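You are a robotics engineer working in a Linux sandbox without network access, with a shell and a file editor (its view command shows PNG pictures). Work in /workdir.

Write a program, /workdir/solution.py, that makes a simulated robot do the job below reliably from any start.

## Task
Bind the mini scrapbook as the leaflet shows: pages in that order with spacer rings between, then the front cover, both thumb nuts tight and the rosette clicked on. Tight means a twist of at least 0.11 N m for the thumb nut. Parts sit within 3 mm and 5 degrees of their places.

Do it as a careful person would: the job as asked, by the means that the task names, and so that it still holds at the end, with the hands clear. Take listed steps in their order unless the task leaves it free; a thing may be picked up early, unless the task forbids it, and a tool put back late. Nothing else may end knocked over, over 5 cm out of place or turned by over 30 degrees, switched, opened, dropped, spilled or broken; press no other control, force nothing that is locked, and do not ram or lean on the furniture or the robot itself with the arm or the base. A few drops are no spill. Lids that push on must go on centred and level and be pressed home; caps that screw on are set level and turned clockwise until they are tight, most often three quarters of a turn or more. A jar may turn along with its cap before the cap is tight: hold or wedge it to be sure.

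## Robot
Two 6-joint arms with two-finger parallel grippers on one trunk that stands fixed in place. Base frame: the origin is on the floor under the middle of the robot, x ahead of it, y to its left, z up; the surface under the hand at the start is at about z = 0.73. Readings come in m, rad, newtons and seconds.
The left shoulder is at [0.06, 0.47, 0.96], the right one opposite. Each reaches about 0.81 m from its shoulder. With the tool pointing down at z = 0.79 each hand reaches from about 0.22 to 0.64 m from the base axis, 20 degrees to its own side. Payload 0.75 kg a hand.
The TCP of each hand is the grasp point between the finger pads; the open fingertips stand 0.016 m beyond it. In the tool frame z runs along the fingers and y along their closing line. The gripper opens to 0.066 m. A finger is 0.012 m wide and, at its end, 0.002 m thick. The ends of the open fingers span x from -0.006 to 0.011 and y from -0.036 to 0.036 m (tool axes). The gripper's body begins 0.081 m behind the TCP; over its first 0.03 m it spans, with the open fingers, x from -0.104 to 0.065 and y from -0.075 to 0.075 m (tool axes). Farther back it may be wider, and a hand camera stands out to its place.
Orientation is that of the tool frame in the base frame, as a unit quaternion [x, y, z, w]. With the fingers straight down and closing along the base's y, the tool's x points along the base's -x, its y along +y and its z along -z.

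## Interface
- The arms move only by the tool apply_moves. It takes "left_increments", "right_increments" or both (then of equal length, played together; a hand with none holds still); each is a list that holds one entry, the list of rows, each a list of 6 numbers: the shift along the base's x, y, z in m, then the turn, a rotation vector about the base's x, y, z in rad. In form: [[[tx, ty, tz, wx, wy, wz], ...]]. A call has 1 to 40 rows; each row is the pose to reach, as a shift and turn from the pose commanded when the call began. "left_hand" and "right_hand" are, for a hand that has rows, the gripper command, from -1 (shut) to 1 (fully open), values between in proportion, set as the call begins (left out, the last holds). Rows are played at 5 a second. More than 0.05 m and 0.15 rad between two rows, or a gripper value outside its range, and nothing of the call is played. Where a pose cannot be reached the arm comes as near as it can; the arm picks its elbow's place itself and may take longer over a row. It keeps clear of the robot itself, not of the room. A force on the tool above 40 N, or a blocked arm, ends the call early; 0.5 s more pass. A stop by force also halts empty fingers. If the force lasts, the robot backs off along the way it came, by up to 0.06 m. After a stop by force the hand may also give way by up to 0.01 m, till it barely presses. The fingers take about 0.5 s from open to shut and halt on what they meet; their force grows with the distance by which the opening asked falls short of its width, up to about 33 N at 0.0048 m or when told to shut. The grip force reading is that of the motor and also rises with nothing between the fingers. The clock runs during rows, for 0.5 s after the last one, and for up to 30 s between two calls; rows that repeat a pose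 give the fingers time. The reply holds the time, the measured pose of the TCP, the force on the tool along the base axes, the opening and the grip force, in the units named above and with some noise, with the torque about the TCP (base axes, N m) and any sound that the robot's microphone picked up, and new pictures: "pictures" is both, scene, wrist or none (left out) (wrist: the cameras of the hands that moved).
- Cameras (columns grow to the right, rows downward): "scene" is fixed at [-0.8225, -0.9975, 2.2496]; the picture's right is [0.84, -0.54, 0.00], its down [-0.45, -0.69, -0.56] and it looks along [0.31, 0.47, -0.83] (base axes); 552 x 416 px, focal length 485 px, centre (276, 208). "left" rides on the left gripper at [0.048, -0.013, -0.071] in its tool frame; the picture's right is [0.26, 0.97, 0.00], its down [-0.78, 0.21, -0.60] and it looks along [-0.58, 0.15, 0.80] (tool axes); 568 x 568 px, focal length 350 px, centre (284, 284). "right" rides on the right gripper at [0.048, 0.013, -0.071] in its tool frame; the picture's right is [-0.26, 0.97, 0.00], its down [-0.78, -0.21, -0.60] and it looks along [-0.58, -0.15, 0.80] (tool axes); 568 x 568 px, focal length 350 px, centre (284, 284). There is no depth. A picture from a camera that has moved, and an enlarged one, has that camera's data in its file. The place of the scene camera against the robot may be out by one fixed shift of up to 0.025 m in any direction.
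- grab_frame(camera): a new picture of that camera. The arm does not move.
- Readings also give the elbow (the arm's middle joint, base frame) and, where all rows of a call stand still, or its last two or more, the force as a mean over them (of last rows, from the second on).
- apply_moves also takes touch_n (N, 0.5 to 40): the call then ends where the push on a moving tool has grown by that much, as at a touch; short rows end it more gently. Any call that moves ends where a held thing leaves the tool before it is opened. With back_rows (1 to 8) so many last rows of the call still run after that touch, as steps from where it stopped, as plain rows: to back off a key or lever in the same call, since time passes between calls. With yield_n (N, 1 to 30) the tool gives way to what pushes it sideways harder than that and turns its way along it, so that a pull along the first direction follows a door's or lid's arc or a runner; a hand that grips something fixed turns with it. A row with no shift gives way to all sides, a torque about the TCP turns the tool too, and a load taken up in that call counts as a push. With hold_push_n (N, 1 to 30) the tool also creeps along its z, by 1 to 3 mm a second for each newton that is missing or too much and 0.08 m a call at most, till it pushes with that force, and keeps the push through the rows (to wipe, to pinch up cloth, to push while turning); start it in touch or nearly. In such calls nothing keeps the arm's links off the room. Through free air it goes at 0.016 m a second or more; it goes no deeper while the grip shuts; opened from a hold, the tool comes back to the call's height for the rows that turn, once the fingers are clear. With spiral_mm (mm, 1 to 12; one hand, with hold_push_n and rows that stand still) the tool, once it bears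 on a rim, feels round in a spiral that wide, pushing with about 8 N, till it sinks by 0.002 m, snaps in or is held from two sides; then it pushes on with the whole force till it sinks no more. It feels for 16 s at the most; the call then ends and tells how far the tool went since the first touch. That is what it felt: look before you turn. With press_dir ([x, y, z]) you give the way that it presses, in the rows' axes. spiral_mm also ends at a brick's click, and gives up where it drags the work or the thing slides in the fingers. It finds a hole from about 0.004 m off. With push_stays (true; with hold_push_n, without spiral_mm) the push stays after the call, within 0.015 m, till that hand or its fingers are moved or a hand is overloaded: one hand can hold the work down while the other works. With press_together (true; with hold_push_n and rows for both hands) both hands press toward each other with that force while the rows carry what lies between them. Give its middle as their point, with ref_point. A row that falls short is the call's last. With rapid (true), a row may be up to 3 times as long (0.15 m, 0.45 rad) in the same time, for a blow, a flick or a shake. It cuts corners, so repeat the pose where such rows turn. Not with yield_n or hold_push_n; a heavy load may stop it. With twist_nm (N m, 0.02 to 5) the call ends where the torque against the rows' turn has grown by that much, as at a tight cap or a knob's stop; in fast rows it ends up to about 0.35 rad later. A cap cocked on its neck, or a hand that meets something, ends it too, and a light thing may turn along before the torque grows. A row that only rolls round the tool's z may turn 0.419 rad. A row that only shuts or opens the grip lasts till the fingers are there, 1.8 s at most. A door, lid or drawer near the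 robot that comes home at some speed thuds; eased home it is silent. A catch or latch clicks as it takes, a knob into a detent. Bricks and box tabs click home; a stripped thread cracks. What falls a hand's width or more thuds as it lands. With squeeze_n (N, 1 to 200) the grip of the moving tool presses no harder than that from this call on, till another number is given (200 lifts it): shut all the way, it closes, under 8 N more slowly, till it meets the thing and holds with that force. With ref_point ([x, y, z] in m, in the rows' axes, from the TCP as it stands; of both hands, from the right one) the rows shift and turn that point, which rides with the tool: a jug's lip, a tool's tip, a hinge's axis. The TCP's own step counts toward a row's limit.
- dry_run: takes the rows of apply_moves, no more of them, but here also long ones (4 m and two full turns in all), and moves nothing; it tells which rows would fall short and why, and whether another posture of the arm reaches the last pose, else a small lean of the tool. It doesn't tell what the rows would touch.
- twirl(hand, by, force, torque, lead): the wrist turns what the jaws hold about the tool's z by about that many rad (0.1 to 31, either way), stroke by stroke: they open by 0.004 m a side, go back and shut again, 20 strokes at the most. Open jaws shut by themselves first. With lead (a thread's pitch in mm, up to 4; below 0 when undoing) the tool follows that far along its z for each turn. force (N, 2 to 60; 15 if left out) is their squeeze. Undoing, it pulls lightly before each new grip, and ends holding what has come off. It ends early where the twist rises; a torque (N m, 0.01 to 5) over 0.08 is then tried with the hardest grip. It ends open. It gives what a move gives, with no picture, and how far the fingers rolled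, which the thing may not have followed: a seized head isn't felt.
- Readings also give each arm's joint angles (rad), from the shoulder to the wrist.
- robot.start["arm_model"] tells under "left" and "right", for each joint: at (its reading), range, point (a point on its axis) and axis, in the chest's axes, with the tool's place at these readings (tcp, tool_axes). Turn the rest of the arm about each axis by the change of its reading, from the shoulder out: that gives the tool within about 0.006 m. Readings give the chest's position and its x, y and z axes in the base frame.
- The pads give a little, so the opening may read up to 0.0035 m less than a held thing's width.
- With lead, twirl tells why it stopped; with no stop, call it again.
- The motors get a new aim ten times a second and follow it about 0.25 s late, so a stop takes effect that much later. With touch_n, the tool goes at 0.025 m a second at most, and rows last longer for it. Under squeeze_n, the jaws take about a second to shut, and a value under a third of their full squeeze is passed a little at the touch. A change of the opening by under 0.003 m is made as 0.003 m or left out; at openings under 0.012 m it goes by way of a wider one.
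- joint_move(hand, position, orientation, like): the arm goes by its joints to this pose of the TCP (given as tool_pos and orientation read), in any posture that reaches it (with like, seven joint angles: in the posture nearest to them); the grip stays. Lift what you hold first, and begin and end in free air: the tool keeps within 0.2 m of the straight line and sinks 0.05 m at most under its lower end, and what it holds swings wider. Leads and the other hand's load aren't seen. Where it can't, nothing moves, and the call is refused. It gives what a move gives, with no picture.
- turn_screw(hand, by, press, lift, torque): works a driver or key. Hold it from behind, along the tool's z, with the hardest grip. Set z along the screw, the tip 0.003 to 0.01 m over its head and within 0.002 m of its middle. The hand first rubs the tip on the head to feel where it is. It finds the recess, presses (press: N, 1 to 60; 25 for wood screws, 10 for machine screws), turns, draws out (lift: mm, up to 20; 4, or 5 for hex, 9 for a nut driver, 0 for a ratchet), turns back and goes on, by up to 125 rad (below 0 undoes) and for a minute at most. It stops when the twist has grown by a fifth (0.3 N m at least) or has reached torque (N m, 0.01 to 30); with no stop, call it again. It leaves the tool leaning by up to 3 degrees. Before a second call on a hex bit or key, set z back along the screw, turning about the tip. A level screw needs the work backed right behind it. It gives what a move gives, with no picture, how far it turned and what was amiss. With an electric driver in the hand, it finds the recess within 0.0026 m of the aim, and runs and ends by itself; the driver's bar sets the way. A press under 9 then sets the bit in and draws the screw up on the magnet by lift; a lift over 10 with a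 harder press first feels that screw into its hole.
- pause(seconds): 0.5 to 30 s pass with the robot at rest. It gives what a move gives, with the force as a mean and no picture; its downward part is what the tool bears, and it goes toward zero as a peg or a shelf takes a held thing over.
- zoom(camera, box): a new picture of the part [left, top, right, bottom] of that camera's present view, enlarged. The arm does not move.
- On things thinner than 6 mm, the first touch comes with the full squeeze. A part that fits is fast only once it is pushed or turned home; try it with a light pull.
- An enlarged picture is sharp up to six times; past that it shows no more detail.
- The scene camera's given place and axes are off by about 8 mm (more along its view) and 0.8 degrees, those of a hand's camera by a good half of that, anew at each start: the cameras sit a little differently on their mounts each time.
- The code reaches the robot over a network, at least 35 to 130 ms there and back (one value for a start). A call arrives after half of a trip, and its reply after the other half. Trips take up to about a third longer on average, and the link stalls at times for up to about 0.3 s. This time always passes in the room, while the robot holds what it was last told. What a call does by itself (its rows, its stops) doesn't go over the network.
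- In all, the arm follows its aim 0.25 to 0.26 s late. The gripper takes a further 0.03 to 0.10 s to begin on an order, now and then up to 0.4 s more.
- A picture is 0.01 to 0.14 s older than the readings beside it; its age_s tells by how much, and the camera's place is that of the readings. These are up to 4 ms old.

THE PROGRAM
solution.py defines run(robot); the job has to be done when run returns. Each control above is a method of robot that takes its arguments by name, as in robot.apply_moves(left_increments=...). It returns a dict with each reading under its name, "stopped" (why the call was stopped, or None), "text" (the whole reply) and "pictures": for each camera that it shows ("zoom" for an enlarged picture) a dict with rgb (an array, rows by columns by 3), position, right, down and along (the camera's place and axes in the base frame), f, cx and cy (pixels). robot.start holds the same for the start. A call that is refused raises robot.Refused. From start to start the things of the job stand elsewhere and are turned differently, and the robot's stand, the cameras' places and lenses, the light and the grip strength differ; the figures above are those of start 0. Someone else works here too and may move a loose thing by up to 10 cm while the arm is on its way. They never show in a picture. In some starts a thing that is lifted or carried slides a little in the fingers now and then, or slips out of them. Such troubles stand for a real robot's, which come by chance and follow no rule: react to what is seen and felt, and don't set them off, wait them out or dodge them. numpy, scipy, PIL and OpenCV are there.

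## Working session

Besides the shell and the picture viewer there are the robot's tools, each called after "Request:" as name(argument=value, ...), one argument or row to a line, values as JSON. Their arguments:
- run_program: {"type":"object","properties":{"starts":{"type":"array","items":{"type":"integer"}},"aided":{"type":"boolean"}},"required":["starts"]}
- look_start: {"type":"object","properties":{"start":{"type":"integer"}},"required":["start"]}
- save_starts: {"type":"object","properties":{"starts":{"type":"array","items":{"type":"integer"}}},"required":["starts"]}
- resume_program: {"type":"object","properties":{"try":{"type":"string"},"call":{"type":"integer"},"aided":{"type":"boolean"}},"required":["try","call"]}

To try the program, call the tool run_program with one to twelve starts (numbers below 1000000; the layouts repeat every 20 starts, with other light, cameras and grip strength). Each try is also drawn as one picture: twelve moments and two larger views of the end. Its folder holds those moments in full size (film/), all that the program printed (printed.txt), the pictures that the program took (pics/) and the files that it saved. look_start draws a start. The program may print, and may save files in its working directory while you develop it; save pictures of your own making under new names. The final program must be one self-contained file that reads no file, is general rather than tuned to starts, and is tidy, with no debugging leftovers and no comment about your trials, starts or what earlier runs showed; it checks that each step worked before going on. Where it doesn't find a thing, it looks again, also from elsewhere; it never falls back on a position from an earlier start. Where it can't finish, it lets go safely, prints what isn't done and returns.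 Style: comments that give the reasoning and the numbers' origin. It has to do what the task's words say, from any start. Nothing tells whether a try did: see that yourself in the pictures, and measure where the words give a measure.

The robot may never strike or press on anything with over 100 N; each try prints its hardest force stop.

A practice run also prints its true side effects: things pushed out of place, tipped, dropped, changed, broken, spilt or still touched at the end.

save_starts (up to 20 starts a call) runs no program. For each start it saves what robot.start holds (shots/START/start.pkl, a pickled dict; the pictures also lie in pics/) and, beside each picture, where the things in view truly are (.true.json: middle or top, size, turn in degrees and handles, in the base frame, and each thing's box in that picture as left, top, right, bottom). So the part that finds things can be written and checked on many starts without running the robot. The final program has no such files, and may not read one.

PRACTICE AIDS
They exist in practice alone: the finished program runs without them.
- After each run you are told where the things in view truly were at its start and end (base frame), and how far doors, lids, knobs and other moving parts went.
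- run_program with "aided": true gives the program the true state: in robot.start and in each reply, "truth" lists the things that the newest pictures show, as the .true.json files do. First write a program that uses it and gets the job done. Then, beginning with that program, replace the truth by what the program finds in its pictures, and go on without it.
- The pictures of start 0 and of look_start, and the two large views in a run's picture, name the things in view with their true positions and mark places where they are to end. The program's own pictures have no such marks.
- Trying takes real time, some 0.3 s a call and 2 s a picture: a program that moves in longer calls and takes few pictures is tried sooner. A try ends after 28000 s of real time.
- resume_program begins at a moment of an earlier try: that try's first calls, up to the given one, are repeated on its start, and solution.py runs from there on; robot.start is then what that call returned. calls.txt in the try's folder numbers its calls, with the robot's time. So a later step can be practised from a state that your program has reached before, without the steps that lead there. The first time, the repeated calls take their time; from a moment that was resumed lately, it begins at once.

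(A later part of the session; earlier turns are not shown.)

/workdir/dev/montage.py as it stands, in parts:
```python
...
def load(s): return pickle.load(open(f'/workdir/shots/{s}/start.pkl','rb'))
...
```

```bash
cd /workdir && cat src/c_*.py src/e_*.py src/z_*.py
```

```text
def plan_points(low, high, height, step):
    """A level grid of points; rows run along x and columns along y."""
    xs, ys = (np.arange(a, b, step) for a, b in zip(low, high))
    return np.stack(np.meshgrid(xs, ys, [height], indexing="ij"), -1)[:, :, 0]


def blob_response(mask, size, border, step):
    """1 where the mask fills a box of that size and none of the border round it."""
    inner, outer = (2 * np.round(np.array(box)[::-1] / step / 2).astype(int) + 1
                    for box in (size, np.add(size, 2 * border)))
    within, around = (cv2.boxFilter(mask, -1, tuple(box), normalize=False) for box in (inner, outer))
    return within / inner.prod() - (around - within) / (outer.prod() - inner.prod())


def find_mat(view, camera):
    """The mat's pose in the frame that `camera` is given in, good to about 5 mm.

    Slides the pattern of the stands and the jig over a plan view of the picture.
    """
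    step = 0.003
    points = plan_points((0.0, -0.8), (0.9, 0.8), MAT_HEIGHT + 0.008, step)
    sheets = {colour: blob_response(view.plan(view.mask(colour), camera, points),
                                    (0.058, 0.128), 0.018, step) for colour in SHEET_COLOURS}
    any_sheet = np.max(list(sheets.values()), 0)
    rings = blob_response(view.plan(view.mask("wood"), camera, points), (0.018, 0.018), 0.009, step)
    pattern = ([(any_sheet, stand) for stand in SHEET_STANDS] + [(sheets["teal"], JIG[:2])]
               + [(0.3 * rings, stand) for stand in RING_STANDS])
    best = -np.inf, None
    for yaw in np.radians(np.arange(-20, 21, 2)):
        score = 0
        for response, (x, y) in pattern:
            rows, columns, _ = rot(yaw * EZ) @ (x, y, 0) / step
            score += cv2.warpAffine(response, np.array([[1, 0, -columns], [0, 1, -rows]]),
                                    response.shape[::-1])
        if score.max() > best[0]:
            x, y, _ = points.reshape(-1, 3)[score.argmax()]
            best = score.max(), flat_pose(x, y, MAT_HEIGHT, yaw)
    return best[1]


def sheets_on_stands(view, camera):
    """The places of the sheets that this view shows lying on stands, by their colours."""
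    masks = {colour: view.mask(colour) for colour in SHEET_COLOURS}
    places = {}
    for x, y in SHEET_STANDS:
        points = plan_points((x - 0.025, y - 0.05), (x + 0.025, y + 0.06), 0.01, 0.002)
        shares = {colour: view.plan(mask, camera, points).mean() for colour, mask in masks.items()}
        colour = max(shares, key=shares.get)
        if shares[colour] > 0.2:
            places[colour] = flat_pose(x, y, SHEET_STAND_HEIGHT)
    return places


def likely_places(view, camera, thing):
    """Level poses at which the thing's colour and footprint show, the likeliest first."""
    step, height = thing.width / 20 + 0.5 * MM, thing.boxes[0][:, 2].mean()
    points = plan_points(-MAT_HALF - 0.03, MAT_HALF + 0.03, height, step)
    seen = view.plan(view.mask(thing.colour), camera, points)
    half = step * int((np.abs(thing.boxes[0]).max() + 0.025) / step)
    around = plan_points((-half, -half), (half + step / 2,) * 2, 0.0, step)
    best, turns = np.zeros(seen.shape), np.zeros(seen.shape)
    for turn in thing.turns:
        response = cv2.filter2D(seen, -1, thing.footprint((around @ rot(turn * EZ))[..., :2]))
        turns[response > best] = turn
        best = np.maximum(best, response)
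    size = 2 * int(thing.width / step / 2) + 1
    peaks = (best > 0.2) & (best == cv2.dilate(best, np.ones((size, size))))
    return [flat_pose(*points[peaks][index, :2], 0.0, turns[peaks][index])
            for index in np.argsort(-best[peaks])]


STARTS = sorted(((i, j) for i in range(-2, 3) for j in range(-2, 3)), key=norm)[:21]


def locate(view, camera, thing, others, doubt):
    """Fits a thing near its place, and gives the pose and the share of its edges found.

    The columns of `doubt` are twists in the thing's frame, one deviation each. A wide
    search would latch on to other edges, so narrow ones start out along the first two.
    """
    scale = view.focal / norm(apply(thing.place, thing.boxes[0].mean(0)) - camera[:3, 3])
    last = max(3, scale * thing.roughness)
    first = max(0.8 * scale * norm(doubt[:3, 0]), 1.5 * last)
    reaches = np.geomspace(first, last, 3 + int(np.log(first / last) / 0.5))
    best = -1, thing.place
    for start in STARTS:
        fit = Fit(view, lambda eye: visible_edges([thing], eye, others), inv(camera),
                  adjoint(thing.place) @ doubt, reaches, start)
        support = fit.support * min(fit.count / 16, 1)
        if support > best[0] + 0.03:
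            best = support, camera @ fit.pose @ thing.place
        if support > 0.85:
            break
    return best[::-1]


def doubts(shifts, turns):
    """Independent deviations along and about the three axes, from mm and degrees."""
    return np.diag(np.r_[np.multiply(shifts, MM), np.radians(turns)])


def lying(thing, height, tilt):
    """The doubts about a thing that lies somewhere near a guess."""
    height, tilt = np.multiply((height, tilt), thing.shows_depth)
    return doubts((2.5, 2.5, height), (tilt, tilt, 3))


# ---------------------------------------------------------------------------
# The job
# ---------------------------------------------------------------------------
APPROACH = 0.03     # moves end this far above a goal, since they may be 10 mm off
LEEWAY = 0.04       # rad that a joint should have left for steering and pressing
TIGHT = 0.11        # N m, as the task has it

# The robot's own platform in its base frame, as it shows in the pictures.
PLATFORM = Thing("platform", "wood")
PLATFORM.boxes = [np.array([(-1, -1, 0), (0.19, 1, 0.835)])]

# Where to aim, in mm outward and sideways, at one try after another. A hand that meets
# something is pushed outward, so it begins a little inward.
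TRIES = MM * np.array([(-0.3, 0, 0), (-0.3, 0, 0), (-1.1, 0, 0), (0.6, 0, 0),
                       (-0.3, 0.8, 0), (-0.3, -0.8, 0), (-1.8, 0, 0), (1.3, 0, 0)])


class Unfinished(Exception):
    """A step could not be done."""


class Bench:
    """The two arms, what they know of the kit, and their ways of looking and moving."""

    def __init__(self, robot):
        self.robot = robot
        self.left, self.right = Arm(robot, "left"), Arm(robot, "right")
        self.arms = self.right, self.left
        self.mat, self.back = Mat(), BackCover()
        self.sheets = [Sheet(colour) for colour in SHEET_COLOURS]
        self.rings = [Ring(flat_pose(x, y, RING_STAND_HEIGHT)) for x, y in RING_STANDS]
        self.nuts, self.rosette, self.stud = [Nut(), Nut()], Rosette(), Stud()
        self.undone = [*self.sheets, *self.rings, *self.nuts, self.rosette]

    def things(self, but=None):
        things = (self.mat, self.back, *self.sheets, *self.rings, *self.nuts, self.rosette)
        return [thing for thing in things if thing.place is not None and thing is not but]

    def other(self, arm):
        return self.left if arm is self.right else self.right

    def nearest(self, point):
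        return min(self.arms, key=lambda arm: norm(point - arm.shoulder))

    def room(self, arm, tool, width, but):
        """The least distance from the hand to the platform or any thing but one."""
        points = apply(tool, hand_points(width))
        PLATFORM.place = arm.calibration.base
        return min(thing.distance(points).min() for thing in (PLATFORM, *self.things(but)))

    def over(self, arm, point, azimuth, lean=0.0, slack=0.0):
        """The tool at a point, leaning at least as asked and as far as the reach needs."""
        while lean < MAX_LEAN and not arm.reaches(pose(point, leaning(azimuth, lean)), slack):
            lean += 0.02
        return pose(point, leaning(azimuth, lean))

    def travel(self, arm, goal, height=TRAVEL, **options):
        """Up, across and down, once the other arm is out of the way."""
        if not self.other(arm).parked:
            self.park(self.other(arm))
        return arm.move(*self.arch(arm.aim, goal, height), **options)

    @staticmethod
    def arch(start, goal, height):
        if norm((start - goal)[:3, 3] * (1, 1, 0)) < 0.015:
            height = min(height, max(start[2, 3], goal[2, 3] + 0.015))
        return [raised(end, height - end[2, 3]) for end in (start, goal) if end[2, 3] < height] + [goal]

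    def park(self, arm):
        """Over the arm's own end of the table, well clear of the other's work."""
        goal = arm.calibration.base @ pose((0.33, 0.36 * arm.sign, MAT_HEIGHT + 0.17),
                                           leaning(-0.4 * arm.sign, 0.0))
        for _ in range(3):
            if arm.move(*self.arch(arm.aim, goal, TRAVEL), step=0.045, rest=0):
                break
        arm.parked = True

    def find_kit(self, arm):
        """Looks for the mat from above until the sheets on this side are seen with it."""
        for x, y in ((0.30, 0.2), (0.36, 0.2), (0.26, 0.28), (0.30, 0.12), (0.40, 0.28), (0.24, 0.15)):
            self.travel(arm, pose((x, y * arm.sign, 0.23), leaning(0.0, 0.0)), step=0.045, rest=2)
            arm.grey = None
            view = arm.picture()
            if not arm.calibration.looks:
                fingers = arm.fit_fingers([arm.lens, view])
                if fingers.support < 0.8:
                    continue
                arm.calibration.learn(None, fingers)
            mat = find_mat(view, raised(arm.camera, MAT_HEIGHT))
            places = sheets_on_stands(view, inv(mat) @ raised(arm.camera, MAT_HEIGHT))
            sheets = [sheet for sheet in self.sheets
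                      if sheet.colour in places and places[sheet.colour][1, 3] * arm.sign > 0]
            if len(sheets) >= 2:
                for sheet in sheets:
                    sheet.place = places[sheet.colour]
                arm.calibration.nominal_base = inv(mat)
                fit = arm.fit_mat(view, self.things())
                if fit.support > 0.5:
                    arm.calibration.learn(arm.angles, fit)
                    return
                arm.calibration.nominal_base = pose(-MAT_HEIGHT * EZ)
        raise Unfinished("the kit was not found")

    def survey(self, arm):
        """Learns the arm's errors from the kit, seen from postures like those of the work."""
        for x, y, z, turn, lean in ((-0.04, 0.12, 0.17, 0, 0), (-0.10, 0.22, 0.09, 40, 0),
                                    (-0.10, 0.30, 0.07, 0, 15), (0.05, 0.29, 0.08, -40, 25),
                                    (0.04, 0.20, 0.09, 0, 10), (-0.07, 0.03, 0.10, 0, 0),
                                    (0.01, 0.03, 0.11, -35, 25), (0.01, 0.03, 0.11, 25, 25)):
            point = np.array([x, y * arm.sign, z])
            azimuth = arm.bearing(point) + np.radians(turn) * arm.sign
            self.travel(arm, self.over(arm, point, azimuth, np.radians(lean)), z, step=0.045, rest=2)
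            fit = arm.fit_mat(arm.picture(), self.things())
            if fit.support > 0.5 and fit.count > 60:
                arm.calibration.learn(arm.angles, fit)
        if len(arm.calibration.looks) < 6:
            raise Unfinished(f"the {arm.side} hand's camera does not make out the mat")

    def see(self, arm, view, thing, guess, doubt):
        """Takes up the thing's place if the view shows it near the guess."""
        known, thing.place = thing.place, guess
        place, support = locate(view, arm.camera, thing, self.things(but=thing), doubt)
        trace('see %s %.2f' % (thing.name, support), to_twist(inv(guess) @ place)[:3], tilt_of(place), arm)
        thing.place = place if support > thing.proof else known
        return support > thing.proof

    def see_posts(self, arm, view):
        """The back cover shifts in the jig's play as things go on."""
        return self.see(arm, view, self.back, pose(JIG), doubts((1.2, 1.2, 0.2), (0.1, 0.1, 0.8)))

    def resting(self, thing, place, eye):
        """Slides a place along the line of sight on to the highest top that would bear it."""
        tops = [(other.place[2, 3] + high[2], other) for other in self.things(but=thing)
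                if isinstance(other, Sheet) for _, high in other.boxes]
        for height, other in sorted(tops, key=lambda top: -top[0]):
            point = place[:3, 3] + (eye - place[:3, 3]) * height / eye[2]
            if other.distance(point) < MM:
                return pose(point, place[:3, :3])
        return place

    def search(self, thing):
        """Looks over the whole mat for a part, beginning where it was last known to be."""
        last = np.array([-0.075, 0, 0]) if thing.place is None else thing.place[:3, 3]
        thing.place = None
        spots = [np.array([x, y, 0.0]) for x in (-0.06, 0.08) for y in (-0.3, -0.15, 0.0, 0.15, 0.3)]
        spots.sort(key=lambda spot: norm(spot - last))
        for turn, spot in product((0, 0.9), [last * (1, 1, 0)] + spots):
            arm = self.nearest(spot) if not turn or abs(spot[1]) > 0.1 else self.other(self.nearest(spot))
            azimuth = arm.bearing(spot) - turn * arm.sign * (abs(spot[1]) > 0.1)
            point = spot + rot(azimuth * EZ) @ (-0.02, 0, 0.16)
            self.travel(arm, self.over(arm, point, azimuth), step=0.045, rest=2, width=OPENING)
            if self.recognise(arm, thing):
                return
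        raise Unfinished(f"the {thing.name} is nowhere to be seen")

    def recognise(self, arm, thing):
        """Tries the patches of the thing's colour in view for its shape, enlarged."""
        twins = [other for other in self.things() if other.name == thing.name]
        guesses = [self.resting(thing, place, arm.camera[:3, 3])
                   for place in likely_places(arm.picture(), arm.camera, thing)]
        guesses = [guess for guess in guesses if not any(
            other.distance(apply(guess, 3 * MM * EZ)) < 5 * MM for other in twins)]
        guesses.sort(key=lambda guess: self.mat.distance(guess[:3, 3]) < 5 * MM)
        for guess in guesses[:5]:
            view = arm.picture(thing.corners(guess))
            for lift in (0, 6 * MM):    # on the mat, or on a stand
                eye = arm.camera[:3, 3]
                lifted = pose((eye - guess[:3, 3]) * lift / eye[2]) @ guess
                if self.see(arm, view, thing, lifted, lying(thing, 2, 3)):
                    if all(other.distance(apply(thing.place, 3 * MM * EZ)) > 3 * MM for other in twins):
                        return True
                    thing.place = None
        return False


    def prepare(self):
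        for arm in self.arms:
            arm.take_over()
        for arm in self.arms:
            self.find_kit(arm)
            self.survey(arm)

    def steps(self):
        """The parts in the leaflet's order, each with its seat."""
        # Of the two ways to share the posts, the one whose longer reach is shorter.
        holes = min((HOLES, HOLES[::-1]), key=lambda holes: max(
            norm(JIG + hole - arm.shoulder) for arm, hole in zip(self.arms, holes)))
        height, rings = SHEET, sorted(self.rings, key=lambda ring: ring.place[0, 3])
        for sheet in self.sheets:
            first = self.nearest(sheet.place[:3, 3]) if sheet.place is not None else self.right
            yield sheet.assign(self.back, height * EZ, POST_TOP)
            height += SHEET
            if not sheet.is_cover:
                for arm in (first, self.other(first)):
                    ring = next(ring for ring in rings if ring.carrier is None
                                and self.nearest(ring.place[:3, 3]) is arm)
                    yield ring.assign(self.back, holes[self.arms.index(arm)] + height * EZ, POST_TOP)
                height += RING
        for nut, hole in zip(self.nuts, HOLES[::-1]):
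            yield nut.assign(self.back, hole + height * EZ, POST_TOP)
        self.stud.place = self.sheets[-1].seat @ pose(STUD)
        yield self.rosette.assign(self.stud, 0 * EZ, STUD_HEIGHT)

    def bind(self):
        """Does the steps in their order, and strikes each off the list once it is checked."""
        self.prepare()
        for part in self.steps():
            if part is self.rosette:
                self.square()
            {Nut: self.screw, Rosette: self.click}.get(type(part), self.stack)(part)
            self.undone.remove(part)

    def withdraw(self):
        """Lets go of whatever is still held, and takes both hands away from the book."""
        for arm in self.arms:
            if arm.holding and arm.tool[2, 3] > TRAVEL - APPROACH / 2:
                self.put_down(arm)
            if not arm.parked:
                arm.set_width(max(arm.width, min(arm.width + 0.012, OPENING)))
        for arm in sorted(self.arms, key=lambda arm: arm.parked):
            self.park(arm)


def run(robot):
    job = Job(robot)
    try:
        job.bind()
        print("The scrapbook is bound.")
    except (Unfinished, robot.Refused) as reason:
        print(f"Stopped: {reason}. Not done: {', '.join(part.name for part in job.undone)}.")
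    job.withdraw()
```

```bash
cd /workdir && cat src/f_*.py
```

```text
class Job(Bench):
    def plan(self, part):
        """The arm, and its grip in the part's frame, that lean least and have room."""
        options = []
        for arm in self.arms:
            if isinstance(part, Sheet):
                pairs = [(0, part.place, part.seat)]
            else:
                # A round part is taken and brought from whichever side suits.
                seat = flat_pose(*part.seat[:3, 3], arm.bearing(part.seat[:3, 3]) - 0.1 * arm.sign)
                pairs = [(turn, flat_pose(*part.place[:3, 3], arm.bearing(part.place[:3, 3]) + turn), seat)
                         for turn in np.arange(-1.5, 1.6, 0.25)]
            for turn, place, seat in pairs:
                for lean in np.arange(0.1, MAX_LEAN, 0.02):
                    grip = part.grip(arm.sign, lean)
                    leeway = min(arm.leeway(seat @ grip), arm.leeway(place @ grip))
                    if leeway > 0:
                        opening = part.width + 0.6 * (part.opening - part.width)
                        cramped = max(1 - self.room(arm, place @ grip, opening, part) / 0.008, 0)
                        cost = lean + 0.05 * abs(turn) + cramped + 0.02 * self.other(arm).parked
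                        options.append((cost + 20 * max(LEEWAY - leeway, 0), arm, grip, place, seat))
                    if leeway > LEEWAY:
                        break
        if not options:
            raise Unfinished(f"the {part.name} lies out of reach")
        _, arm, grip, part.place, seat = min(options, key=lambda option: option[0])
        part.slot = inv(part.carrier.place) @ seat
        return arm, grip

    def pick(self, part):
        """Finds the part, takes it and lifts it; gives the arm that has it."""
        for attempt in range(8):
            if part.place is None:
                self.search(part)
            arm, grip = self.plan(part)
            planned = part.place
            self.travel(arm, raised(planned @ grip, APPROACH), step=0.04, width=part.opening)
            view = arm.picture(part.corners(planned))
            if not self.see(arm, view, part, planned, lying(part, *((1.5, 3) if attempt else (0.5, 1)))):
                self.search(part)
                continue
            if not isinstance(part, Sheet):
                part.place = flat_pose(*np.maximum(part.place[:3, 3], (-1, -1, 0)), yaw_of(planned))
            # The wrist alone steers only a few millimetres.
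            if norm((part.place @ grip - planned @ grip)[:3, 3]) > 4 * MM:
                continue
            point, _ = part.hold(arm.sign)
            if not arm.descend(part.place @ grip, apply(inv(grip), point), 0.5 * MM, 1.2 * MM):
                continue
            arm.set_width(part.shut, squeeze_n=part.squeeze)
            # The jaws centre what they close on.
            held = inv(arm.tool) @ part.place
            arm.load, arm.held = part, pose(-apply(held, point)[1] * EY) @ held
            if arm.holding:
                if part.shows_depth:
                    self.measure(arm, arm.picture(part.corners(part.place)), resting=True)
                arm.move(raised(arm.tool, APPROACH), step=0.01, rest=0)
            if arm.holding:
                self.origin, part.place = part.place, None
                return arm
            self.release(arm)
            arm.move(raised(arm.tool, max(TRAVEL / 2 - arm.tool[2, 3], 0.01)), step=0.015)
        raise Unfinished(f"the {part.name} could not be picked up")

    def release(self, arm):
        arm.set_width(min(arm.load.width + 0.012, OPENING))
        arm.load = None

    def measure(self, arm, view, resting=False):
        """Finds the load between the pads, where it may have slid or pivoted.

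        A small part's distance from the camera does not show well. So it is taken to have
        slid level while it still rests on its stand, and straight up or down after that.
        """
        part, tool = arm.load, arm.tool
        pads = pose(apply(tool, PAD), rot(yaw_of(tool @ pose(turn=rot(np.pi / 2 * EZ))) * EZ))
        slip = doubts((0.3, 2, 2), (4, 0.5, 0.5))[:, [1, 3, 2, 0, 4, 5] if resting else [2, 3, 1, 0, 4, 5]]
        slip[:, 2] *= 0.5 * isinstance(part, Sheet)
        slip[:, 1:] *= part.shows_depth
        known, guess = part.place, tool @ arm.held
        seen = self.see(arm, view, part, guess, adjoint(inv(guess) @ pads) @ slip)
        if seen:
            arm.held = inv(tool) @ part.place
        part.place = known
        return seen

    def see_load(self, arm):
        """Measures the part in the hand and the pin that it goes on."""
        part = arm.load
        tips = [apply(part.seat, part.key + part.lead_in * EZ)] if part is self.rosette else \
            apply(self.back.place, HOLES + POST_TOP * EZ)
        view = arm.picture(np.vstack([part.corners(arm.tool @ arm.held), tips]))
        seen = self.measure(arm, view)
        part.place = arm.tool @ arm.held
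        if part.carrier is self.back:
            self.see_posts(arm, view)
        else:
            self.see(arm, view, part.carrier, part.carrier.place, doubts((2, 2, 0), (0, 0, 0)))
        part.place = None
        return seen

    def seating(self, arm, height):
        """The tool's pose that has its load that high over the seat, as level as reach allows."""
        part = arm.load
        tool = raised(part.seat, height) @ inv(arm.held)
        pivot = pose(apply(tool @ arm.held, part.key))
        for _ in range(30):
            lean = np.pi - tilt_of(tool)
            if lean < MAX_LEAN + 0.03 and arm.reaches(raised(tool, APPROACH), slack=0.015):
                break
            way = -1 if lean < MAX_LEAN else 1
            tool = pivot @ pose(turn=rot(0.02 * way * tool[:3, 1])) @ inv(pivot) @ tool
        return tool

    def thread(self, arm):
        """Brings the part in the hand on to its pin; False if it is lost or will not go."""
        part, unseen = arm.load, 0
        for offset in TRIES:
            top = self.seating(arm, part.lead_in)
            self.travel(arm, raised(top, 0.022), max(top[2, 3] + 0.035, TRAVEL), step=0.04)
            if not arm.holding:
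                return False
            unseen += not self.see_load(arm)
            hover, top = top, self.seating(arm, part.lead_in)
            # A ring binds on the post from about 10 degrees on.
            if unseen > 2 or tilt_of(top @ arm.held) > np.radians(9):
                return False
            if norm((top - hover)[:2, 3]) > 4 * MM or norm(rotvec(top[:3, :3] @ hover[:3, :3].T)) > 0.06:
                continue
            top = pose(rot(arm.bearing(top[:3, 3]) * EZ) @ offset) @ top
            key = apply(arm.held, part.key)
            play = 0.02 if isinstance(part, Sheet) else 1
            if not arm.descend(top, key, 2.5 * MM, 0.6 * MM, play, 6 * MM):
                continue
            arm.heard = ""
            sunk = arm.sink(raised(top, -part.entry), key, 4.5 * MM, 4 * MM)
            # What may have caught is never lifted again, since the book would come with it.
            if part.catches and (sunk or arm.snapped):
                return True
            # The hand also sinks if the part gives way in it, so the part itself is measured.
            if arm.holding:
                self.see_load(arm)
                miss = apply(arm.tool @ arm.held, part.key) - apply(part.seat, part.key)
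                trace('in', miss - part.lead_in * EZ, 0, arm)
                if miss[2] < part.lead_in - part.entry / 2 and norm(miss[:2]) < 3 * MM:
                    return True
        return False

    def put_down(self, arm):
        """Lays the load on the mat, or a sheet back where it came from."""
        part, place = arm.load, self.origin
        if not isinstance(part, Sheet):
            spots = plan_points((-0.1, -0.28), (0.11, 0.29), 0.0, 0.02).reshape(-1, 3)
            room = np.min([thing.distance(spots) for thing in self.things()], axis=0)
            spot = min(spots[room > min(0.03, 0.9 * room.max())], key=lambda spot: norm(spot - place[:3, 3]))
            place = flat_pose(*spot, yaw_of(place))
        tool = place @ part.grip(arm.sign, np.pi - tilt_of(arm.tool))
        lowest = min(part.corners(tool @ arm.held)[:, 2].min() - place[2, 3],
                     apply(tool, hand_points(part.width))[:, 2].min())
        tool = raised(tool, 2 * MM - lowest)
        self.travel(arm, raised(tool, APPROACH))
        arm.sink(tool, np.zeros(3), 5 * MM, 10 * MM)
        self.release(arm)
        arm.move(raised(arm.tool, APPROACH), step=0.012)
        part.place = place

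    def berth(self, part):
        """Where to let a part go. The jig leaves a sheet 1 mm all round, but only half of
        that at its tab, so it goes a little toward the posts and is turned to meet them."""
        if not isinstance(part, Sheet):
            return part.seat
        x, y, _ = apply(self.back.place, part.key) - JIG
        return flat_pose(JIG[0], JIG[1] + 0.6 * MM, part.seat[2, 3], np.arctan2(-x, y))

    def lower(self, arm):
        """Takes a threaded sheet or ring down the posts and lets it go."""
        part, key = arm.load, apply(arm.held, arm.load.key)
        if isinstance(part, Sheet):
            tool = self.berth(part) @ inv(part.seat) @ self.seating(arm, 2.5 * MM)
            if part.lead_in > 0.02:
                arm.sink(raised(tool, 12 * MM), key, 8 * MM, 12 * MM)
            arm.descend(tool, arm.held[:3, 3], 0, 0.6 * MM, 0.03, 5 * MM)
        else:
            # A ring slides down the last 25 mm by itself.
            arm.sink(self.seating(arm, min(0.025, part.lead_in - 7 * MM)), key, 8 * MM, 12 * MM)
        self.release(arm)

    def seated(self, arm, part):
        """Lifts the hand off the book and looks; None if the part is not there at all."""
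        tool, seat = arm.tool, part.seat
        if tool[2, 3] < TRAVEL - APPROACH:
            arm.move(raised(tool, APPROACH), step=0.012, rest=0)
        above = raised(tool, TRAVEL - tool[2, 3])
        # The camera looks ahead, so the hand backs off to see a sheet that lies under it.
        back = 0.06 if isinstance(part, Sheet) and arm is self.right else 0.0
        depth = 2 * part.shows_depth
        doubt = doubts((1.5, 1.5, depth), (depth, depth, 1.5))
        for aside in ((0, -back, 0), (-0.025, -back - 0.02, 0.015), (-0.02, 0.02 - back, 0.03)):
            arm.move(raised(arm.aim, max(TRAVEL - arm.aim[2, 3], 0)), pose(aside) @ above, rest=2)
            view = arm.picture(np.vstack([part.corners(seat), apply(self.back.place, HOLES + POST_TOP * EZ)]))
            seen = self.see(arm, view, part, seat, doubt[:, [2, 0, 1, 3, 4, 5]] if depth else doubt)
            self.see_posts(arm, view)
            if seen:
                miss = part.place[:3, 3] - seat[:3, 3]
                return norm(miss[:2]) < 3.5 * MM and miss[2] < 2 * MM and tilt_of(part.place) < part.slant
        return None

    def stack(self, part):
        """Puts a sheet or a ring on the posts."""
        for _ in range(5):
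            arm = self.pick(part)
            if self.thread(arm):
                self.lower(arm)
            elif arm.holding:
                self.put_down(arm)
                continue
            else:
                self.release(arm)
                part.place = self.origin
                if norm((arm.tool - part.seat)[:2, 3]) > 0.06:
                    continue
            grip = inv(arm.held)
            for _ in range(5):
                seated = self.seated(arm, part)
                if seated:
                    return
                if seated is None:
                    break
                self.nudge(arm, part, grip)
            else:
                break   # it is on the posts, and pulling it off would lift the book
        raise Unfinished(f"the {part.name} would not go on the posts")

    def nudge(self, arm, part, grip):
        """Frees a part that has caught on the jig by a light push downhill. A page that leans
        sideways may as well hang by its tab, so it is pushed toward the posts too."""
        x, y = part.place[:2, 2]
        way = np.array([x, y + abs(x)])
        # The fingertips stay over what lies under the part.
        self.regrip(arm, part, raised(self.berth(part), 4.5 * MM) @ grip, part.width - 4 * MM, 8)
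        # The wrist's play takes up 2 mm of the push.
        arm.steer(PAD, 0, 4.5 * MM * way / norm(way))
        self.release(arm)

    def regrip(self, arm, part, tool, width, squeeze):
        """Closes the jaws once more on a part that is on its pin."""
        self.travel(arm, raised(tool, APPROACH), width=min(part.width + 0.012, OPENING))
        arm.descend(tool, apply(inv(tool), part.seat[:3, 3]), 0, 0.5 * MM, 0.02, 8 * MM)
        arm.set_width(width, squeeze_n=squeeze)
        arm.load = part

    def mount(self, part):
        """Gets a nut or the rosette started on its pin; gives the arm, which still holds it."""
        for _ in range(5):
            arm = self.pick(part)
            if self.thread(arm):
                return arm
            if arm.holding:
                self.put_down(arm)
            else:
                self.release(arm)
                part.place = self.origin
        raise Unfinished(f"the {part.name} would not go on")

    def stance(self, arm, nut):
        """Brings the open jaws down round a nut, as upright as the arm can be."""
        for _ in range(3):
            tool = self.over(arm, nut.waist, arm.bearing(nut.waist), 0.04, slack=0.012) @ pose(-PAD)
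            self.travel(arm, raised(tool, APPROACH), step=0.02, width=0.034)
            if arm.descend(tool, PAD, 0.5 * MM, 1.5 * MM):
                break
        nut.stance = arm.angles

    def stroke(self, arm, nut, flats, phase=0.0, **options):
        """Turns a nut by up to so many flats and gives how many; 0 if it cannot be gripped.

        The hand's height wavers by 4 mm, and pads that slid with it would ratchet the light
        book out of the jig. So they grip hard and bear down. The joints' lag shifts both
        ends of a stroke, so the aim takes up a share of the misses, and a stroke that begins
        too far off is played with open jaws.
        """
        for attempt in range(1, 10):
            stroke = arm.swing(nut.stance, nut.waist - nut.droop, nut.drift, flats, phase)
            rows, turned = stroke[::2] if len(stroke) > 7 else stroke, len(stroke) // 2
            nearest = np.abs(rows - arm.angles).sum(1).argmin() if turned else 0
            if not (turned and attempt % 5 and
                    arm.sweep(rows[:max(nearest, 1)][::-1], nut.width + 0.01, rapid=True)):
                arm.set_width(nut.width + 0.012)
                self.stance(arm, nut)
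                continue
            before = apply(arm.tool, PAD) - nut.waist
            trace2(' back', arm, nut.waist)
            near = norm(before[:2]) < 3.5 * MM and abs(before[2]) < 5 * MM
            whole = arm.sweep(rows[1:], 0 if near else None, 8 * near, squeeze_n=60, **options)
            after = apply(arm.tool, PAD) - nut.waist
            trace2('turn', arm, nut.waist)
            share = 0.3 if near else 0.6
            nut.droop = (nut.droop + share * (before + after) / 2).clip(-0.012, 0.012)
            if whole and turned > 2:
                nut.drift = (nut.drift - share * (after - before) * (1, 1, 0) / turned).clip(-2 * MM, 2 * MM)
            if abs(arm.width - nut.width) < nut.give:
                return turned
        return 0

    def run_down(self, arm, nut):
        """Quick long strokes to half a turn short of the seat."""
        flats = round((nut.travel / nut.pitch - 0.5) * 2 * np.pi / FLAT)
        while flats > 0:
            flats -= self.stroke(arm, nut, min(flats, 6), rapid=True) or flats

    def tighten(self, arm, nut):
        """Slow strokes: first until the seat is felt, then short ones until three pass 0.11 N m.

        A weak hand's pads slip over the nut's corners at 0.16 N m, too early for the stop that
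        allows for the joints' friction, so the plain reading at a stroke's end counts as well.
        It is high only just past a flat; so after a stroke that feels nothing, the next is
        shifted by a quarter of a flat.
        """
        misses = 0
        for twist, flats, needed, most in ((0.06, 3, 1, 10), (0.13, 1, 3, 14)):
            for _ in range(most):
                if not self.stroke(arm, nut, flats, (misses % 4 - 1.5) * FLAT / 4, twist_nm=twist):
                    return False
                felt = "torque grew" in arm.heard or arm.twist > TIGHT
                needed, misses = needed - felt, misses + (not felt)
                if not needed:
                    break
            else:
                return False
        return True

    def screw(self, nut):
        """Puts a nut on its post and makes it tight."""
        arm, loose = self.nearest(nut.waist), True
        for _ in range(4):
            if loose:
                self.release(self.mount(nut))
                nut.place = raised(nut.seat, nut.travel)
            self.stance(arm, nut)
            if loose:
                self.run_down(arm, nut)
            tight = self.tighten(arm, nut)
            gripped = abs(arm.width - nut.width) < nut.give
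            arm.set_width(nut.width + 0.012)
            seated = self.seated(arm, nut)
            if tight and seated is not False:
                return
            # It has fallen off only if it is neither felt nor seen on the post.
            loose = seated is None and not gripped
        raise Unfinished("a thumb nut would not come tight")

    def square(self):
        """Lines up the sheets, which the strokes on the nuts shake about by up to 3 mm.

        The open jaws clear the stack by only 3.5 mm a side, and the fingers widen upward. So
        the tips go down 40 mm from the posts, where no sheet can stick out that far, and close
        lightly on one sheet after another. The lowest page is kept in line by the jig.
        """
        arm, cover = self.right, self.sheets[-1]
        for _ in range(3):
            berth = self.berth(cover)
            tool = self.over(arm, apply(berth, (0, 0.015, SHEET)), yaw_of(berth) + np.pi / 2, 0.1, 0.004)
            tool, free = tool @ pose(-PAD), False
            self.travel(arm, raised(tool, APPROACH), width=OPENING)
            if not arm.descend(tool, PAD, 10 * MM, 0.5 * MM, 0.02):
                continue
            for sheet in self.sheets[:0:-1]:
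                free = arm.sink(raised(tool, (sheet.slot - cover.slot)[2, 3]), PAD, 4.5 * MM, 6 * MM)
                arm.set_width(sheet.width - 4 * MM, squeeze_n=8)
                arm.set_width(OPENING)
                if not free:
                    break
            if self.seated(arm, cover) and free and norm((cover.place - berth)[:2, 3]) < 1.5 * MM:
                return

    def click(self, rosette):
        """Presses the rosette on to its stud until it is heard to snap."""
        seated = False
        for _ in range(5):
            if not seated:
                arm = self.mount(rosette)
                tool, key = arm.tool, apply(arm.held, rosette.key)
            else:
                self.regrip(arm, rosette, tool, rosette.shut, rosette.squeeze)
            # Jaws that have lost it stay at the opening asked. Such fits take up to 25 N,
            # and the robot stops at a reading of 40.
            if seated or arm.width > rosette.shut + 2 * MM:
                arm.press(key, 30)
            self.release(arm)
            seated = self.seated(arm, rosette)
            if arm.snapped:
                return
        raise Unfinished("the rosette would not snap on")
```

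```bash
cd /workdir && cat dev/hook.py dev/x14.py dev/x15.py dev/x10.py dev/offj.py dev/ed.py
```

```text
import pickle, time, sys, types, traceback
np.set_printoptions(precision=1, suppress=True, linewidth=200)
LOG=open('log.txt','w',buffering=1); NOW=[0.0]; SEENT={}; NP=[0]
def log(*a): print('%6.1f'%NOW[0],*a,file=LOG)
def trace(tag, shift, turn, arm): log('  ',arm.side[0], tag, shift*1000, '%.1f'%np.degrees(turn), *((arm.force,'w %.1f lead %.1f'%(arm.width*1e3,arm.lead*1e3),[(np.round(np.array(t[1])*1e3).astype(int).tolist(),t[3]) for t in truth(arm.reply) if t[0]=='rosette' and getattr(arm.load,'name','')=='rosette']) if tag[:3]!='see' else ''))
def err(arm, goal=None):
    g = arm.aim if goal is None else goal; t = arm.tool
    return np.r_[(t[:3,3]-g[:3,3])*1000, np.degrees(rotvec(t[:3,:3]@g[:3,:3].T))]
def save(job, name):
    r = job.robot; job.robot = job.left.robot = job.right.robot = None
    pickle.dump(job, open(name, 'wb')); job.robot = job.left.robot = job.right.robot = r
def truth(rep):
    T = rep.get('truth') or []; T = T if isinstance(T, list) else T['things']
    return [(t['name'].split()[-1], t['centre'], t.get('yaw'), t.get('tilt')) for t in T if 'centre' in t]
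_m = sys.modules['sol'] = types.ModuleType('sol')
for _k, _v in list(globals().items()):
    if isinstance(_v, type) and _v.__module__ == __name__: _v.__module__ = 'sol'; setattr(_m, _k, _v)
def load_job(robot, name):
    job = pickle.load(open(name, 'rb')); job.robot = job.left.robot = job.right.robot = robot; return job
_learn = Calibration.learn
def learn(self, angles, fit):
    before = None if angles is None else self.tool(angles)
    _learn(self, angles, fit)
    if angles is not None: log('look sup %.2f n %d shift' % (fit.support, fit.count), (self.tool(angles)[:3,3]-before[:3,3])*1000)
Calibration.learn = learn
_read = Arm.read
def read(self, reply):
    _read(self, reply); NOW[0]=reply['time_s']
    for l in reply.get('text','').split('\n'):
        if not l.startswith(('stops so far','time_s','left_','right_','chest')) and 'joints allow' not in l and l.strip() and reply is not self.robot.start: log('TEXT', l[:260])
Arm.read = read
_view = Arm.view
def view(self, picture):
    v=_view(self,picture); NP[0]+=1
    ok,jpg=cv2.imencode('.jpg',v.rgb[...,::-1],[cv2.IMWRITE_JPEG_QUALITY,97])
    pickle.dump(dict(side=self.side,jpg=jpg,f=v.focal,c=v.centre,angles=self.angles,tool=self.tool,cam=self.camera,width=self.width,grey=self.grey,held=getattr(self,'held',None),t=NOW[0]),open('views.pkl','ab'))
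    log('PIC',NP[0]-1); return v
Arm.view=view
class Spy:
    def __init__(s,r,limit=3600): s.n=0; s.t0=time.time(); s.limit=limit; s.r=r; s.start=r.start; s.Refused=r.Refused; s.last=[]
    def __getattr__(s,k):
        f=getattr(s.r,k)
        def g(**kw):
            s.n+=1
            if time.time()-s.t0>s.limit or s.n>4000: log('WATCHDOG'); raise KeyboardInterrupt
            rep=f(**kw)
            if k in('grab_frame','zoom'):
                s.last=T=truth(rep)
                new=[t for t in T if t[0] in('page','ring','cover','nut','rosette','board','leaflet') and (t[0],tuple(t[1]),t[2],t[3]) not in SEENT]
                for t in new: SEENT[t[0],tuple(t[1]),t[2],t[3]]=1
                if new: log('TRUTH',' '.join('%s(%d,%d,%d|%d|%d)'%(t[0],*np.round(np.array(t[1])*1e3),t[2] or 0,t[3] or 0) for t in new))
            return rep
        return g
def wrap(cls,name):
    f=getattr(cls,name)
    def g(self,*a,**k):
        log('>',name,*[getattr(x,'name',getattr(x,'side','')) for x in a]); r=f(self,*a,**k)
        if name=='plan': log('  plan',r[0].side,'lean %.0f'%(180-np.degrees(tilt_of(r[1]))),'at',a[0].place[:3,3]*1e3,'yaw %.0f'%np.degrees(yaw_of(a[0].place)))
        elif name in('thread','seated','tighten','click'): log('<',name,r)
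        return r
    setattr(cls,name,g)
for _n in ('plan','pick','thread','put_down','lower','seated','nudge','regrip','search','stack','mount','release','screw','tighten','click'):
    if hasattr(Job,_n): wrap(Job,_n)
_sw=Arm.set_width
def sw(self,w,**k): _sw(self,w,**k); log('  width %.1f -> %.1f force %.1f'%(w*1e3,self.width*1e3,self.reply[self.side+'_grasp_force']))
Arm.set_width=sw

def nuts(rep): return [(*np.round(np.array(t[1])*1e3).astype(int).tolist(),int(t[2]),t[3]) for t in truth(rep) if t[0]=='nut' and t[1][2]>.77]
def trace2(tag,A,centre):
    T=A.tool; m=apply(T,PAD)-centre; c=np.cross(T[:3,1],EZ)
    log(tag,'%.1f %.1f z%.1f'%(m@c*1e3,m@T[:3,1]*1e3,m[2]*1e3),'az %.0f lean %.0f'%(np.degrees(np.arctan2(c[1],c[0])),180-np.degrees(tilt_of(T))),'w %.1f g %.0f'%(A.width*1e3,A.reply[A.side+'_grasp_force']),'tw %.2f'%A.twist,'e',np.round((A.command-A.angles)*1e3).astype(int),nuts(A.reply))
for _n in ('stance',): wrap(Job,_n)

def trace3(push,point,A):
    T=A.tool; J=A.calibration.effects(A.angles,np.zeros(3)); W=np.r_[A.force,A.reply[A.side+'_moment']]
    W=np.r_[A.calibration.base[:3,:3]@W[:3],A.calibration.base[:3,:3]@W[3:]]
    log('press',push,apply(T,point)*1e3,'F',A.force,'e',np.round((A.command-A.angles)*1e3).astype(int),'tau',np.round(J@W,2).tolist(),'w %.1f'%(A.width*1e3),[(np.round(np.array(t[1])*1e3).astype(int).tolist(),t[3]) for t in truth(A.reply) if t[0] in('rosette','cover')])
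for _n in ('run_down',): wrap(Job,_n)
def run(robot):
    robot=Spy(robot,13000); job=Job(robot)
    try:
        job.bind(); print('bound')
    except Exception: log(traceback.format_exc()); print(traceback.format_exc()[-200:])
    job.withdraw(); save(job,'job.pkl')
    import resource; print('cpu %.0f'%time.process_time(),'MB',resource.getrusage(0).ru_maxrss//1024,'real %.0f'%(time.time()-robot.t0))
def book(A): return ' '.join('%d:%d,%d|%d|%d'%(round(t[1][2]*1e3),round(t[1][0]*1e3),round(t[1][1]*1e3),t[2],t[3]) for t in sorted(truth(A.reply),key=lambda t:t[1][2]) if t[0] in('page','cover'))
_sq=Job.square
def square(self):
    log('> square'); sw,mv=Arm.set_width,Arm.move
    def sw2(A,w,**k): sw(A,w,**k); log('   BOOK',book(A),'pad',apply(A.tool,PAD)*1e3)
    def mv2(A,*a,**k): r=mv(A,*a,**k); log('   MOVE',book(A),'pad',apply(A.tool,PAD)*1e3,'lean %.0f'%(180-np.degrees(tilt_of(A.tool)))); return r
    Arm.set_width,Arm.move=sw2,mv2
    self.robot.grab_frame(camera='scene')
    _sq(self)
    Arm.set_width,Arm.move=sw,mv; log('< square')
Job.square=square
def run(robot):
    robot=Spy(robot,13000); job=Job(robot)
    try:
        job.bind(); print('bound')
    except Exception: log(traceback.format_exc()); print(traceback.format_exc()[-200:])
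    job.withdraw(); save(job,'job.pkl')
    import resource; print('cpu %.0f'%time.process_time(),'MB',resource.getrusage(0).ru_maxrss//1024,'real %.0f'%(time.time()-robot.t0))
def run(robot):
    import os
    robot=Spy(robot,2400); job=Job(robot); k=-1
    s=int(os.getcwd().split('start')[-1])
    try:
        job.prepare()
        if s<20:
            cover=job.sheets[-1]; job.stack(cover.assign(job.back,SHEET*EZ,POST_TOP))
            job.stud.place=cover.seat@pose(STUD)
            try: job.click(job.rosette.assign(job.stud,0*EZ,STUD_HEIGHT))
            except Exception: log(traceback.format_exc()); print(traceback.format_exc()[-200:])
            for nut,hole in zip(job.nuts,HOLES[::-1]): job.screw(nut.assign(job.back,hole+.051*EZ,POST_TOP))
        else:
            b=job.berth
            def berth(part):
                job.berth=b; return pose(-2.5*MM*EY)@b(part)
            job.berth=berth
            for k,part in enumerate(job.steps()):
                job.stack(part); break
    except Exception: log(traceback.format_exc()); print(traceback.format_exc()[-200:])
    job.withdraw()
import pickle,numpy as np,sys,time,types,glob
_m=sys.modules['sol']=types.ModuleType('sol')
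exec(''.join(open(f).read() for f in sorted(glob.glob('/workdir/src/[a-z]_*.py'))),_m.__dict__)
_m.trace=_m.trace2=_m.trace3=lambda *a:None
globals().update({k:v for k,v in _m.__dict__.items() if not k.startswith('__')})
np.set_printoptions(precision=1, suppress=True, linewidth=220)
def J(f): return pickle.load(open('/workdir/runs/'+f,'rb'))
def sub(path, old, new, count=1):
    path='/workdir/src/'+path if '/' not in path else path
    s=open(path).read(); assert s.count(old)==count,(path,old[:60],s.count(old))
    open(path,'w').write(s.replace(old,new))
def between(path, a, b, new):
    path='/workdir/src/'+path if '/' not in path else path
    s=open(path).read(); i=s.index(a); j=s.index(b,i) if b else len(s); open(path,'w').write(s[:i]+new+s[j:])
A,B,C,D,E,F,Z='a_geom.py b_vision.py c_find.py d_arm.py e_job.py f_work.py z_run.py'.split()
```

```bash
cd /workdir && for d in runs/036_* runs/037_*; do echo "== $d"; awk '/> click/{f=1} f' $d/log.txt | grep -E "width 22|TEXT|plan|search" | cut -c1-190 | head -8; done
```

```text
== runs/036_start100
 948.5 > search rosette
 953.4 > plan rosette
 953.4   plan right lean 6 at [-75.5 -62.3   0. ] yaw 52
 963.8 TEXT stopped in row 2 (right hand): the held thing left the tool; the commanded pose is now the measured one
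 964.5   width 22.0 -> 21.4 force 5.2
 981.0 TEXT heard: snap
== runs/036_start101
 854.8 > search rosette
 856.8 > plan rosette
 856.8   plan right lean 6 at [-92.7 -69.9   0. ] yaw 99
 867.0   width 22.0 -> 22.9 force 3.7
 881.2 TEXT heard: snap
== runs/036_start102
 938.3 > search rosette
 943.3 > plan rosette
 943.3   plan right lean 6 at [-73.8 -72.6   0. ] yaw 57
 952.9 TEXT stopped in row 2 (right hand): the held thing left the tool; the commanded pose is now the measured one
 954.1 TEXT stopped (right hand): the held thing left the tool; the commanded pose is now the measured one
 954.1   width 22.0 -> 22.9 force 3.5
 969.6 TEXT heard: snap
== runs/036_start106
1064.4 > search rosette
1066.3 > plan rosette
1066.3   plan right lean 7 at [-75.5 -62.5  -0. ] yaw 44
1075.0   width 22.0 -> 22.6 force 2.9
1102.9 TEXT heard: snap
== runs/036_start107
 917.1 > search rosette
 921.8 > plan rosette
 921.8   plan right lean 6 at [-75.2 -62.3   0. ] yaw 57
 931.0   width 22.0 -> 23.0 force 3.9
 945.7 TEXT heard: snap
== runs/036_start109
1041.8 > search rosette
1044.0 > plan rosette
1044.0   plan right lean 7 at [-56.1 -46.2  -0. ] yaw 44
1054.8 TEXT stopped in row 2 (right hand): the held thing left the tool; the commanded pose is now the measured one
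1055.6   width 22.0 -> 20.5 force 5.5
1105.8 TEXT heard: snap
== runs/036_start110
 968.4 > search rosette
 970.3 > plan rosette
 970.3   plan right lean 6 at [-75.4 -62.3  -0. ] yaw 48
 972.8 > search rosette
 975.3 > plan rosette
 975.3   plan right lean 6 at [-109.2   28.6    0. ] yaw 86
 987.0   width 22.0 -> 22.9 force 3.6
1005.2 TEXT heard: snap
== runs/036_start113
 917.4 > search rosette
 922.3 > plan rosette
 922.3   plan right lean 6 at [-75.8 -61.9   0. ] yaw 72
 931.9 TEXT stopped in row 2 (right hand): the held thing left the tool; the commanded pose is now the measured one
 932.6   width 22.0 -> 20.8 force 6.3
 946.9 TEXT heard: snap
== runs/036_start115
1030.3 > search rosette
1035.3 > plan rosette
1035.3   plan right lean 15 at [-91.  -66.4  -0. ] yaw 50
1044.4 TEXT stopped in row 2 (right hand): the held thing left the tool; the commanded pose is now the measured one
1045.2   width 22.0 -> 21.1 force 6.9
1062.0 TEXT heard: snap
== runs/036_start116
1023.2 > search rosette
1025.1 > plan rosette
1025.1   plan right lean 7 at [-63.7 -57.8   0. ] yaw 43
1033.8   width 22.0 -> 22.8 force 3.7
1049.2 TEXT heard: snap
== runs/036_start118
 947.1 > search rosette
 949.0 > plan rosette
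 949.0   plan right lean 16 at [-94.8 -71.9   0. ] yaw 56
 963.2 TEXT stopped in row 2 (right hand): the held thing left the tool; the commanded pose is now the measured one
 964.3 TEXT stopped (right hand): the held thing left the tool; the commanded pose is now the measured one
 964.3   width 22.0 -> 22.5 force 1.3
 999.5 > search rosette
1005.5 > plan rosette
== runs/036_start119
 924.4 > search rosette
 926.3 > plan rosette
 926.3   plan right lean 6 at [-75.7 -62.5  -0. ] yaw 55
 936.3 TEXT stopped in row 2 (right hand): the held thing left the tool; the commanded pose is now the measured one
 937.0   width 22.0 -> 22.7 force 2.9
 965.6 TEXT heard: snap
== runs/037_start121
== runs/037_start123
 979.7 > search rosette
 981.8 > plan rosette
 981.8   plan right lean 6 at [-75.9 -62.1  -0. ] yaw 86
 991.4   width 22.0 -> 22.9 force 2.9
1016.3 TEXT heard: snap
== runs/037_start126
1179.4 > search rosette
1182.4 > plan rosette
1182.4   plan right lean 7 at [-75.9 -62.9   0. ] yaw 44
1192.0   width 22.0 -> 22.4 force 3.2
1209.4 TEXT heard: snap
== runs/037_start135
1159.3 > search rosette
1162.3 > plan rosette
1162.3   plan right lean 15 at [-90.8 -65.8   0. ] yaw 50
1172.1 TEXT stopped in row 2 (right hand): the held thing left the tool; the commanded pose is now the measured one
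1172.8   width 22.0 -> 20.7 force 8.3
1228.1 TEXT heard: snap
== runs/037_start138
1064.2 > search rosette
1070.7 > plan rosette
1070.7   plan right lean 16 at [-95.8 -72.8   0. ] yaw 56
1086.2 TEXT stopped in row 2 (right hand): the held thing left the tool; the commanded pose is now the measured one
1087.1   width 22.0 -> 20.9 force 6.3
1128.9 TEXT heard: snap
== runs/037_start139
 963.2 > search rosette
 965.9 > plan rosette
 965.9   plan right lean 6 at [-75.4 -62.5  -0. ] yaw 55
 975.9 TEXT stopped in row 2 (right hand): the held thing left the tool; the commanded pose is now the measured one
 977.0 TEXT stopped (right hand): the held thing left the tool; the commanded pose is now the measured one
 977.0   width 22.0 -> 22.3 force 0.8
 997.3 > search rosette
 999.2 > plan rosette
```

```bash
cd /workdir && awk '/> click/{f=1} f' runs/037_start139/log.txt | cut -c1-200 | head -50; python3 -c "
import json;d=json.load(open([p for p in __import__('glob').glob('shots/0/**/*.true.json',recursive=True)][0]));d=d if isinstance(d,list) else d['things']
for t in d:
    if 'rosette' in t['name'] or 'nut' in t['name']: print(t)"
```

```text
 963.2 > click rosette
 963.2 > mount rosette
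 963.2 > pick rosette
 963.2 > search rosette
 965.9 PIC 125
 965.9 PIC 126
 965.9    r see rosette 0.98 [-0.1 -1.2 -0. ] 0.0
 965.9 > plan rosette
 965.9   plan right lean 6 at [-75.4 -62.5  -0. ] yaw 55
 968.8 PIC 127
 968.8    r see rosette 1.00 [ 0.2  0.4 -0. ] 0.0
 968.8    r desc [ 0.9  0.3 33.2] 0.2 [1.1 1.8 3. ] w 42.0 lead -2.7 []
 970.2    r desc [ 1.4  0.6 22.9] 0.1 [1.  2.8 4.6] w 42.0 lead -1.0 []
 971.6    r desc [ 1.3  0.9 11.8] 0.0 [2.9 2.3 4.2] w 42.0 lead -0.1 []
 972.5    r desc [1.6 0.9 3.1] -0.1 [2.3 2.6 4.4] w 42.0 lead -0.9 []
 973.3    r desc [1.  0.2 1.7] -0.1 [0.4 0.6 3.1] w 42.0 lead -1.2 []
 974.0    r desc [ 0.4 -0.1  0.7] -0.2 [ 0.6 -1.1  3.1] w 42.0 lead -1.0 []
 975.9 TEXT stopped in row 2 (right hand): the held thing left the tool; the commanded pose is now the measured one
 977.0 TEXT stopped (right hand): the held thing left the tool; the commanded pose is now the measured one
 977.0   width 22.0 -> 22.3 force 0.8
 978.8 > thread right
 980.8 TRUTH page(425,-75,791|-91|0) rosette(308,-132,757|94|0)
 980.8 PIC 128
 980.8    r see rosette 0.14 [ 0.1 -0.  15.8] 0.3
 980.8    r see stud 0.93 [ 2.2  0.7 -0. ] 0.0
 980.8    r desc [-5.5 -1.7 27.2] -0.0 [-8.  -7.3  1.1] w 21.8 lead -3.3 [([308, -132, 757], 0)]
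 981.9    r desc [-1.6  0.4 24.8] 0.0 [-8.3 -7.1  0.4] w 21.8 lead -3.1 [([308, -132, 757], 0)]
 982.7    r desc [ 3.3  2.5 23.9] 0.3 [-0.6 -0.2  4. ] w 21.8 lead -1.2 [([308, -132, 757], 0)]
 983.4    r desc [ 2.1  1.5 19.9] -0.1 [-2.7 -1.5  3. ] w 21.8 lead -1.9 [([308, -132, 757], 0)]
 984.2    r desc [ 1.4  0.8 18. ] 0.0 [0.1 0.5 2.3] w 21.8 lead -0.6 [([308, -132, 757], 0)]
 985.0    r desc [ 1.1  0.1 14.3] 0.0 [-2.6 -0.7  1.3] w 21.8 lead -1.2 [([308, -132, 757], 0)]
 985.7    r desc [ 0.9 -0.1 12.9] 0.0 [2.9 2.5 4.1] w 21.8 lead 0.5 [([308, -132, 757], 0)]
 986.7    r desc [ 0.7 -0.2  7.4] 0.0 [2.5 2.2 4.3] w 21.8 lead 1.0 [([308, -132, 757], 0)]
 987.4    r desc [ 0.1 -0.6  3.6] 0.0 [1.6 2.7 4.6] w 21.8 lead 0.6 [([308, -132, 757], 0)]
 988.2    r desc [ 0.  -0.8  2. ] 0.0 [2.  0.8 4.1] w 21.8 lead 0.2 [([308, -132, 757], 0)]
 988.2    r sink 0.0 [ 0.  -0.8  5. ] 0.0 [2.  0.8 4.1] w 21.8 lead 0.2 [([308, -132, 757], 0)]
 988.9    r sink 0.0 [ 0.3 -0.8  1.3] 0.0 [2.2 1.6 3.3] w 21.8 lead 0.2 [([308, -132, 757], 0)]
 989.7    r sink 0.0 [ 0.2 -0.7 -0.9] 0.0 [1.5 0.4 3.9] w 21.8 lead -0.5 [([308, -132, 757], 0)]
 989.7 < thread True
 989.7 > release right
 990.8   width 38.5 -> 38.9 force 0.1
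 990.8 > seated right rosette
 993.4 PIC 129
 993.4    r see rosette 0.31 [ 7.5  9.2 -0. ] 0.0
 993.4    r see back cover 0.00 [0. 0. 0.] 0.0
 995.3 PIC 130
 995.3    r see rosette 0.27 [ 3.9  1.7 -0. ] 0.0
 995.3    r see back cover 0.00 [ 0.  0. -0.] 0.0
 997.3 PIC 131
 997.3    r see rosette 0.29 [ 7.3  3.2 -0. ] 0.0
{'name': 'thumb nut', 'centre': [0.358, 0.045, 0.753], 'size': [0.018, 0.018, 0.011], 'yaw': 90.0, 'tilt': 0, 'foot_top_z': [0.748, 0.759]}
{'name': 'thumb nut', 'centre': [0.34, -0.013, 0.753], 'size': [0.018, 0.018, 0.011], 'yaw': 114.0, 'tilt': 0, 'foot_top_z': [0.748, 0.759]}
{'name': 'snap rosette', 'centre': [0.358, -0.082, 0.757], 'size': [0.029, 0.029, 0.017], 'yaw': 90.0, 'tilt': 0, 'foot_top_z': [0.748, 0.765], 'box': [388, 129, 395, 135]}
```

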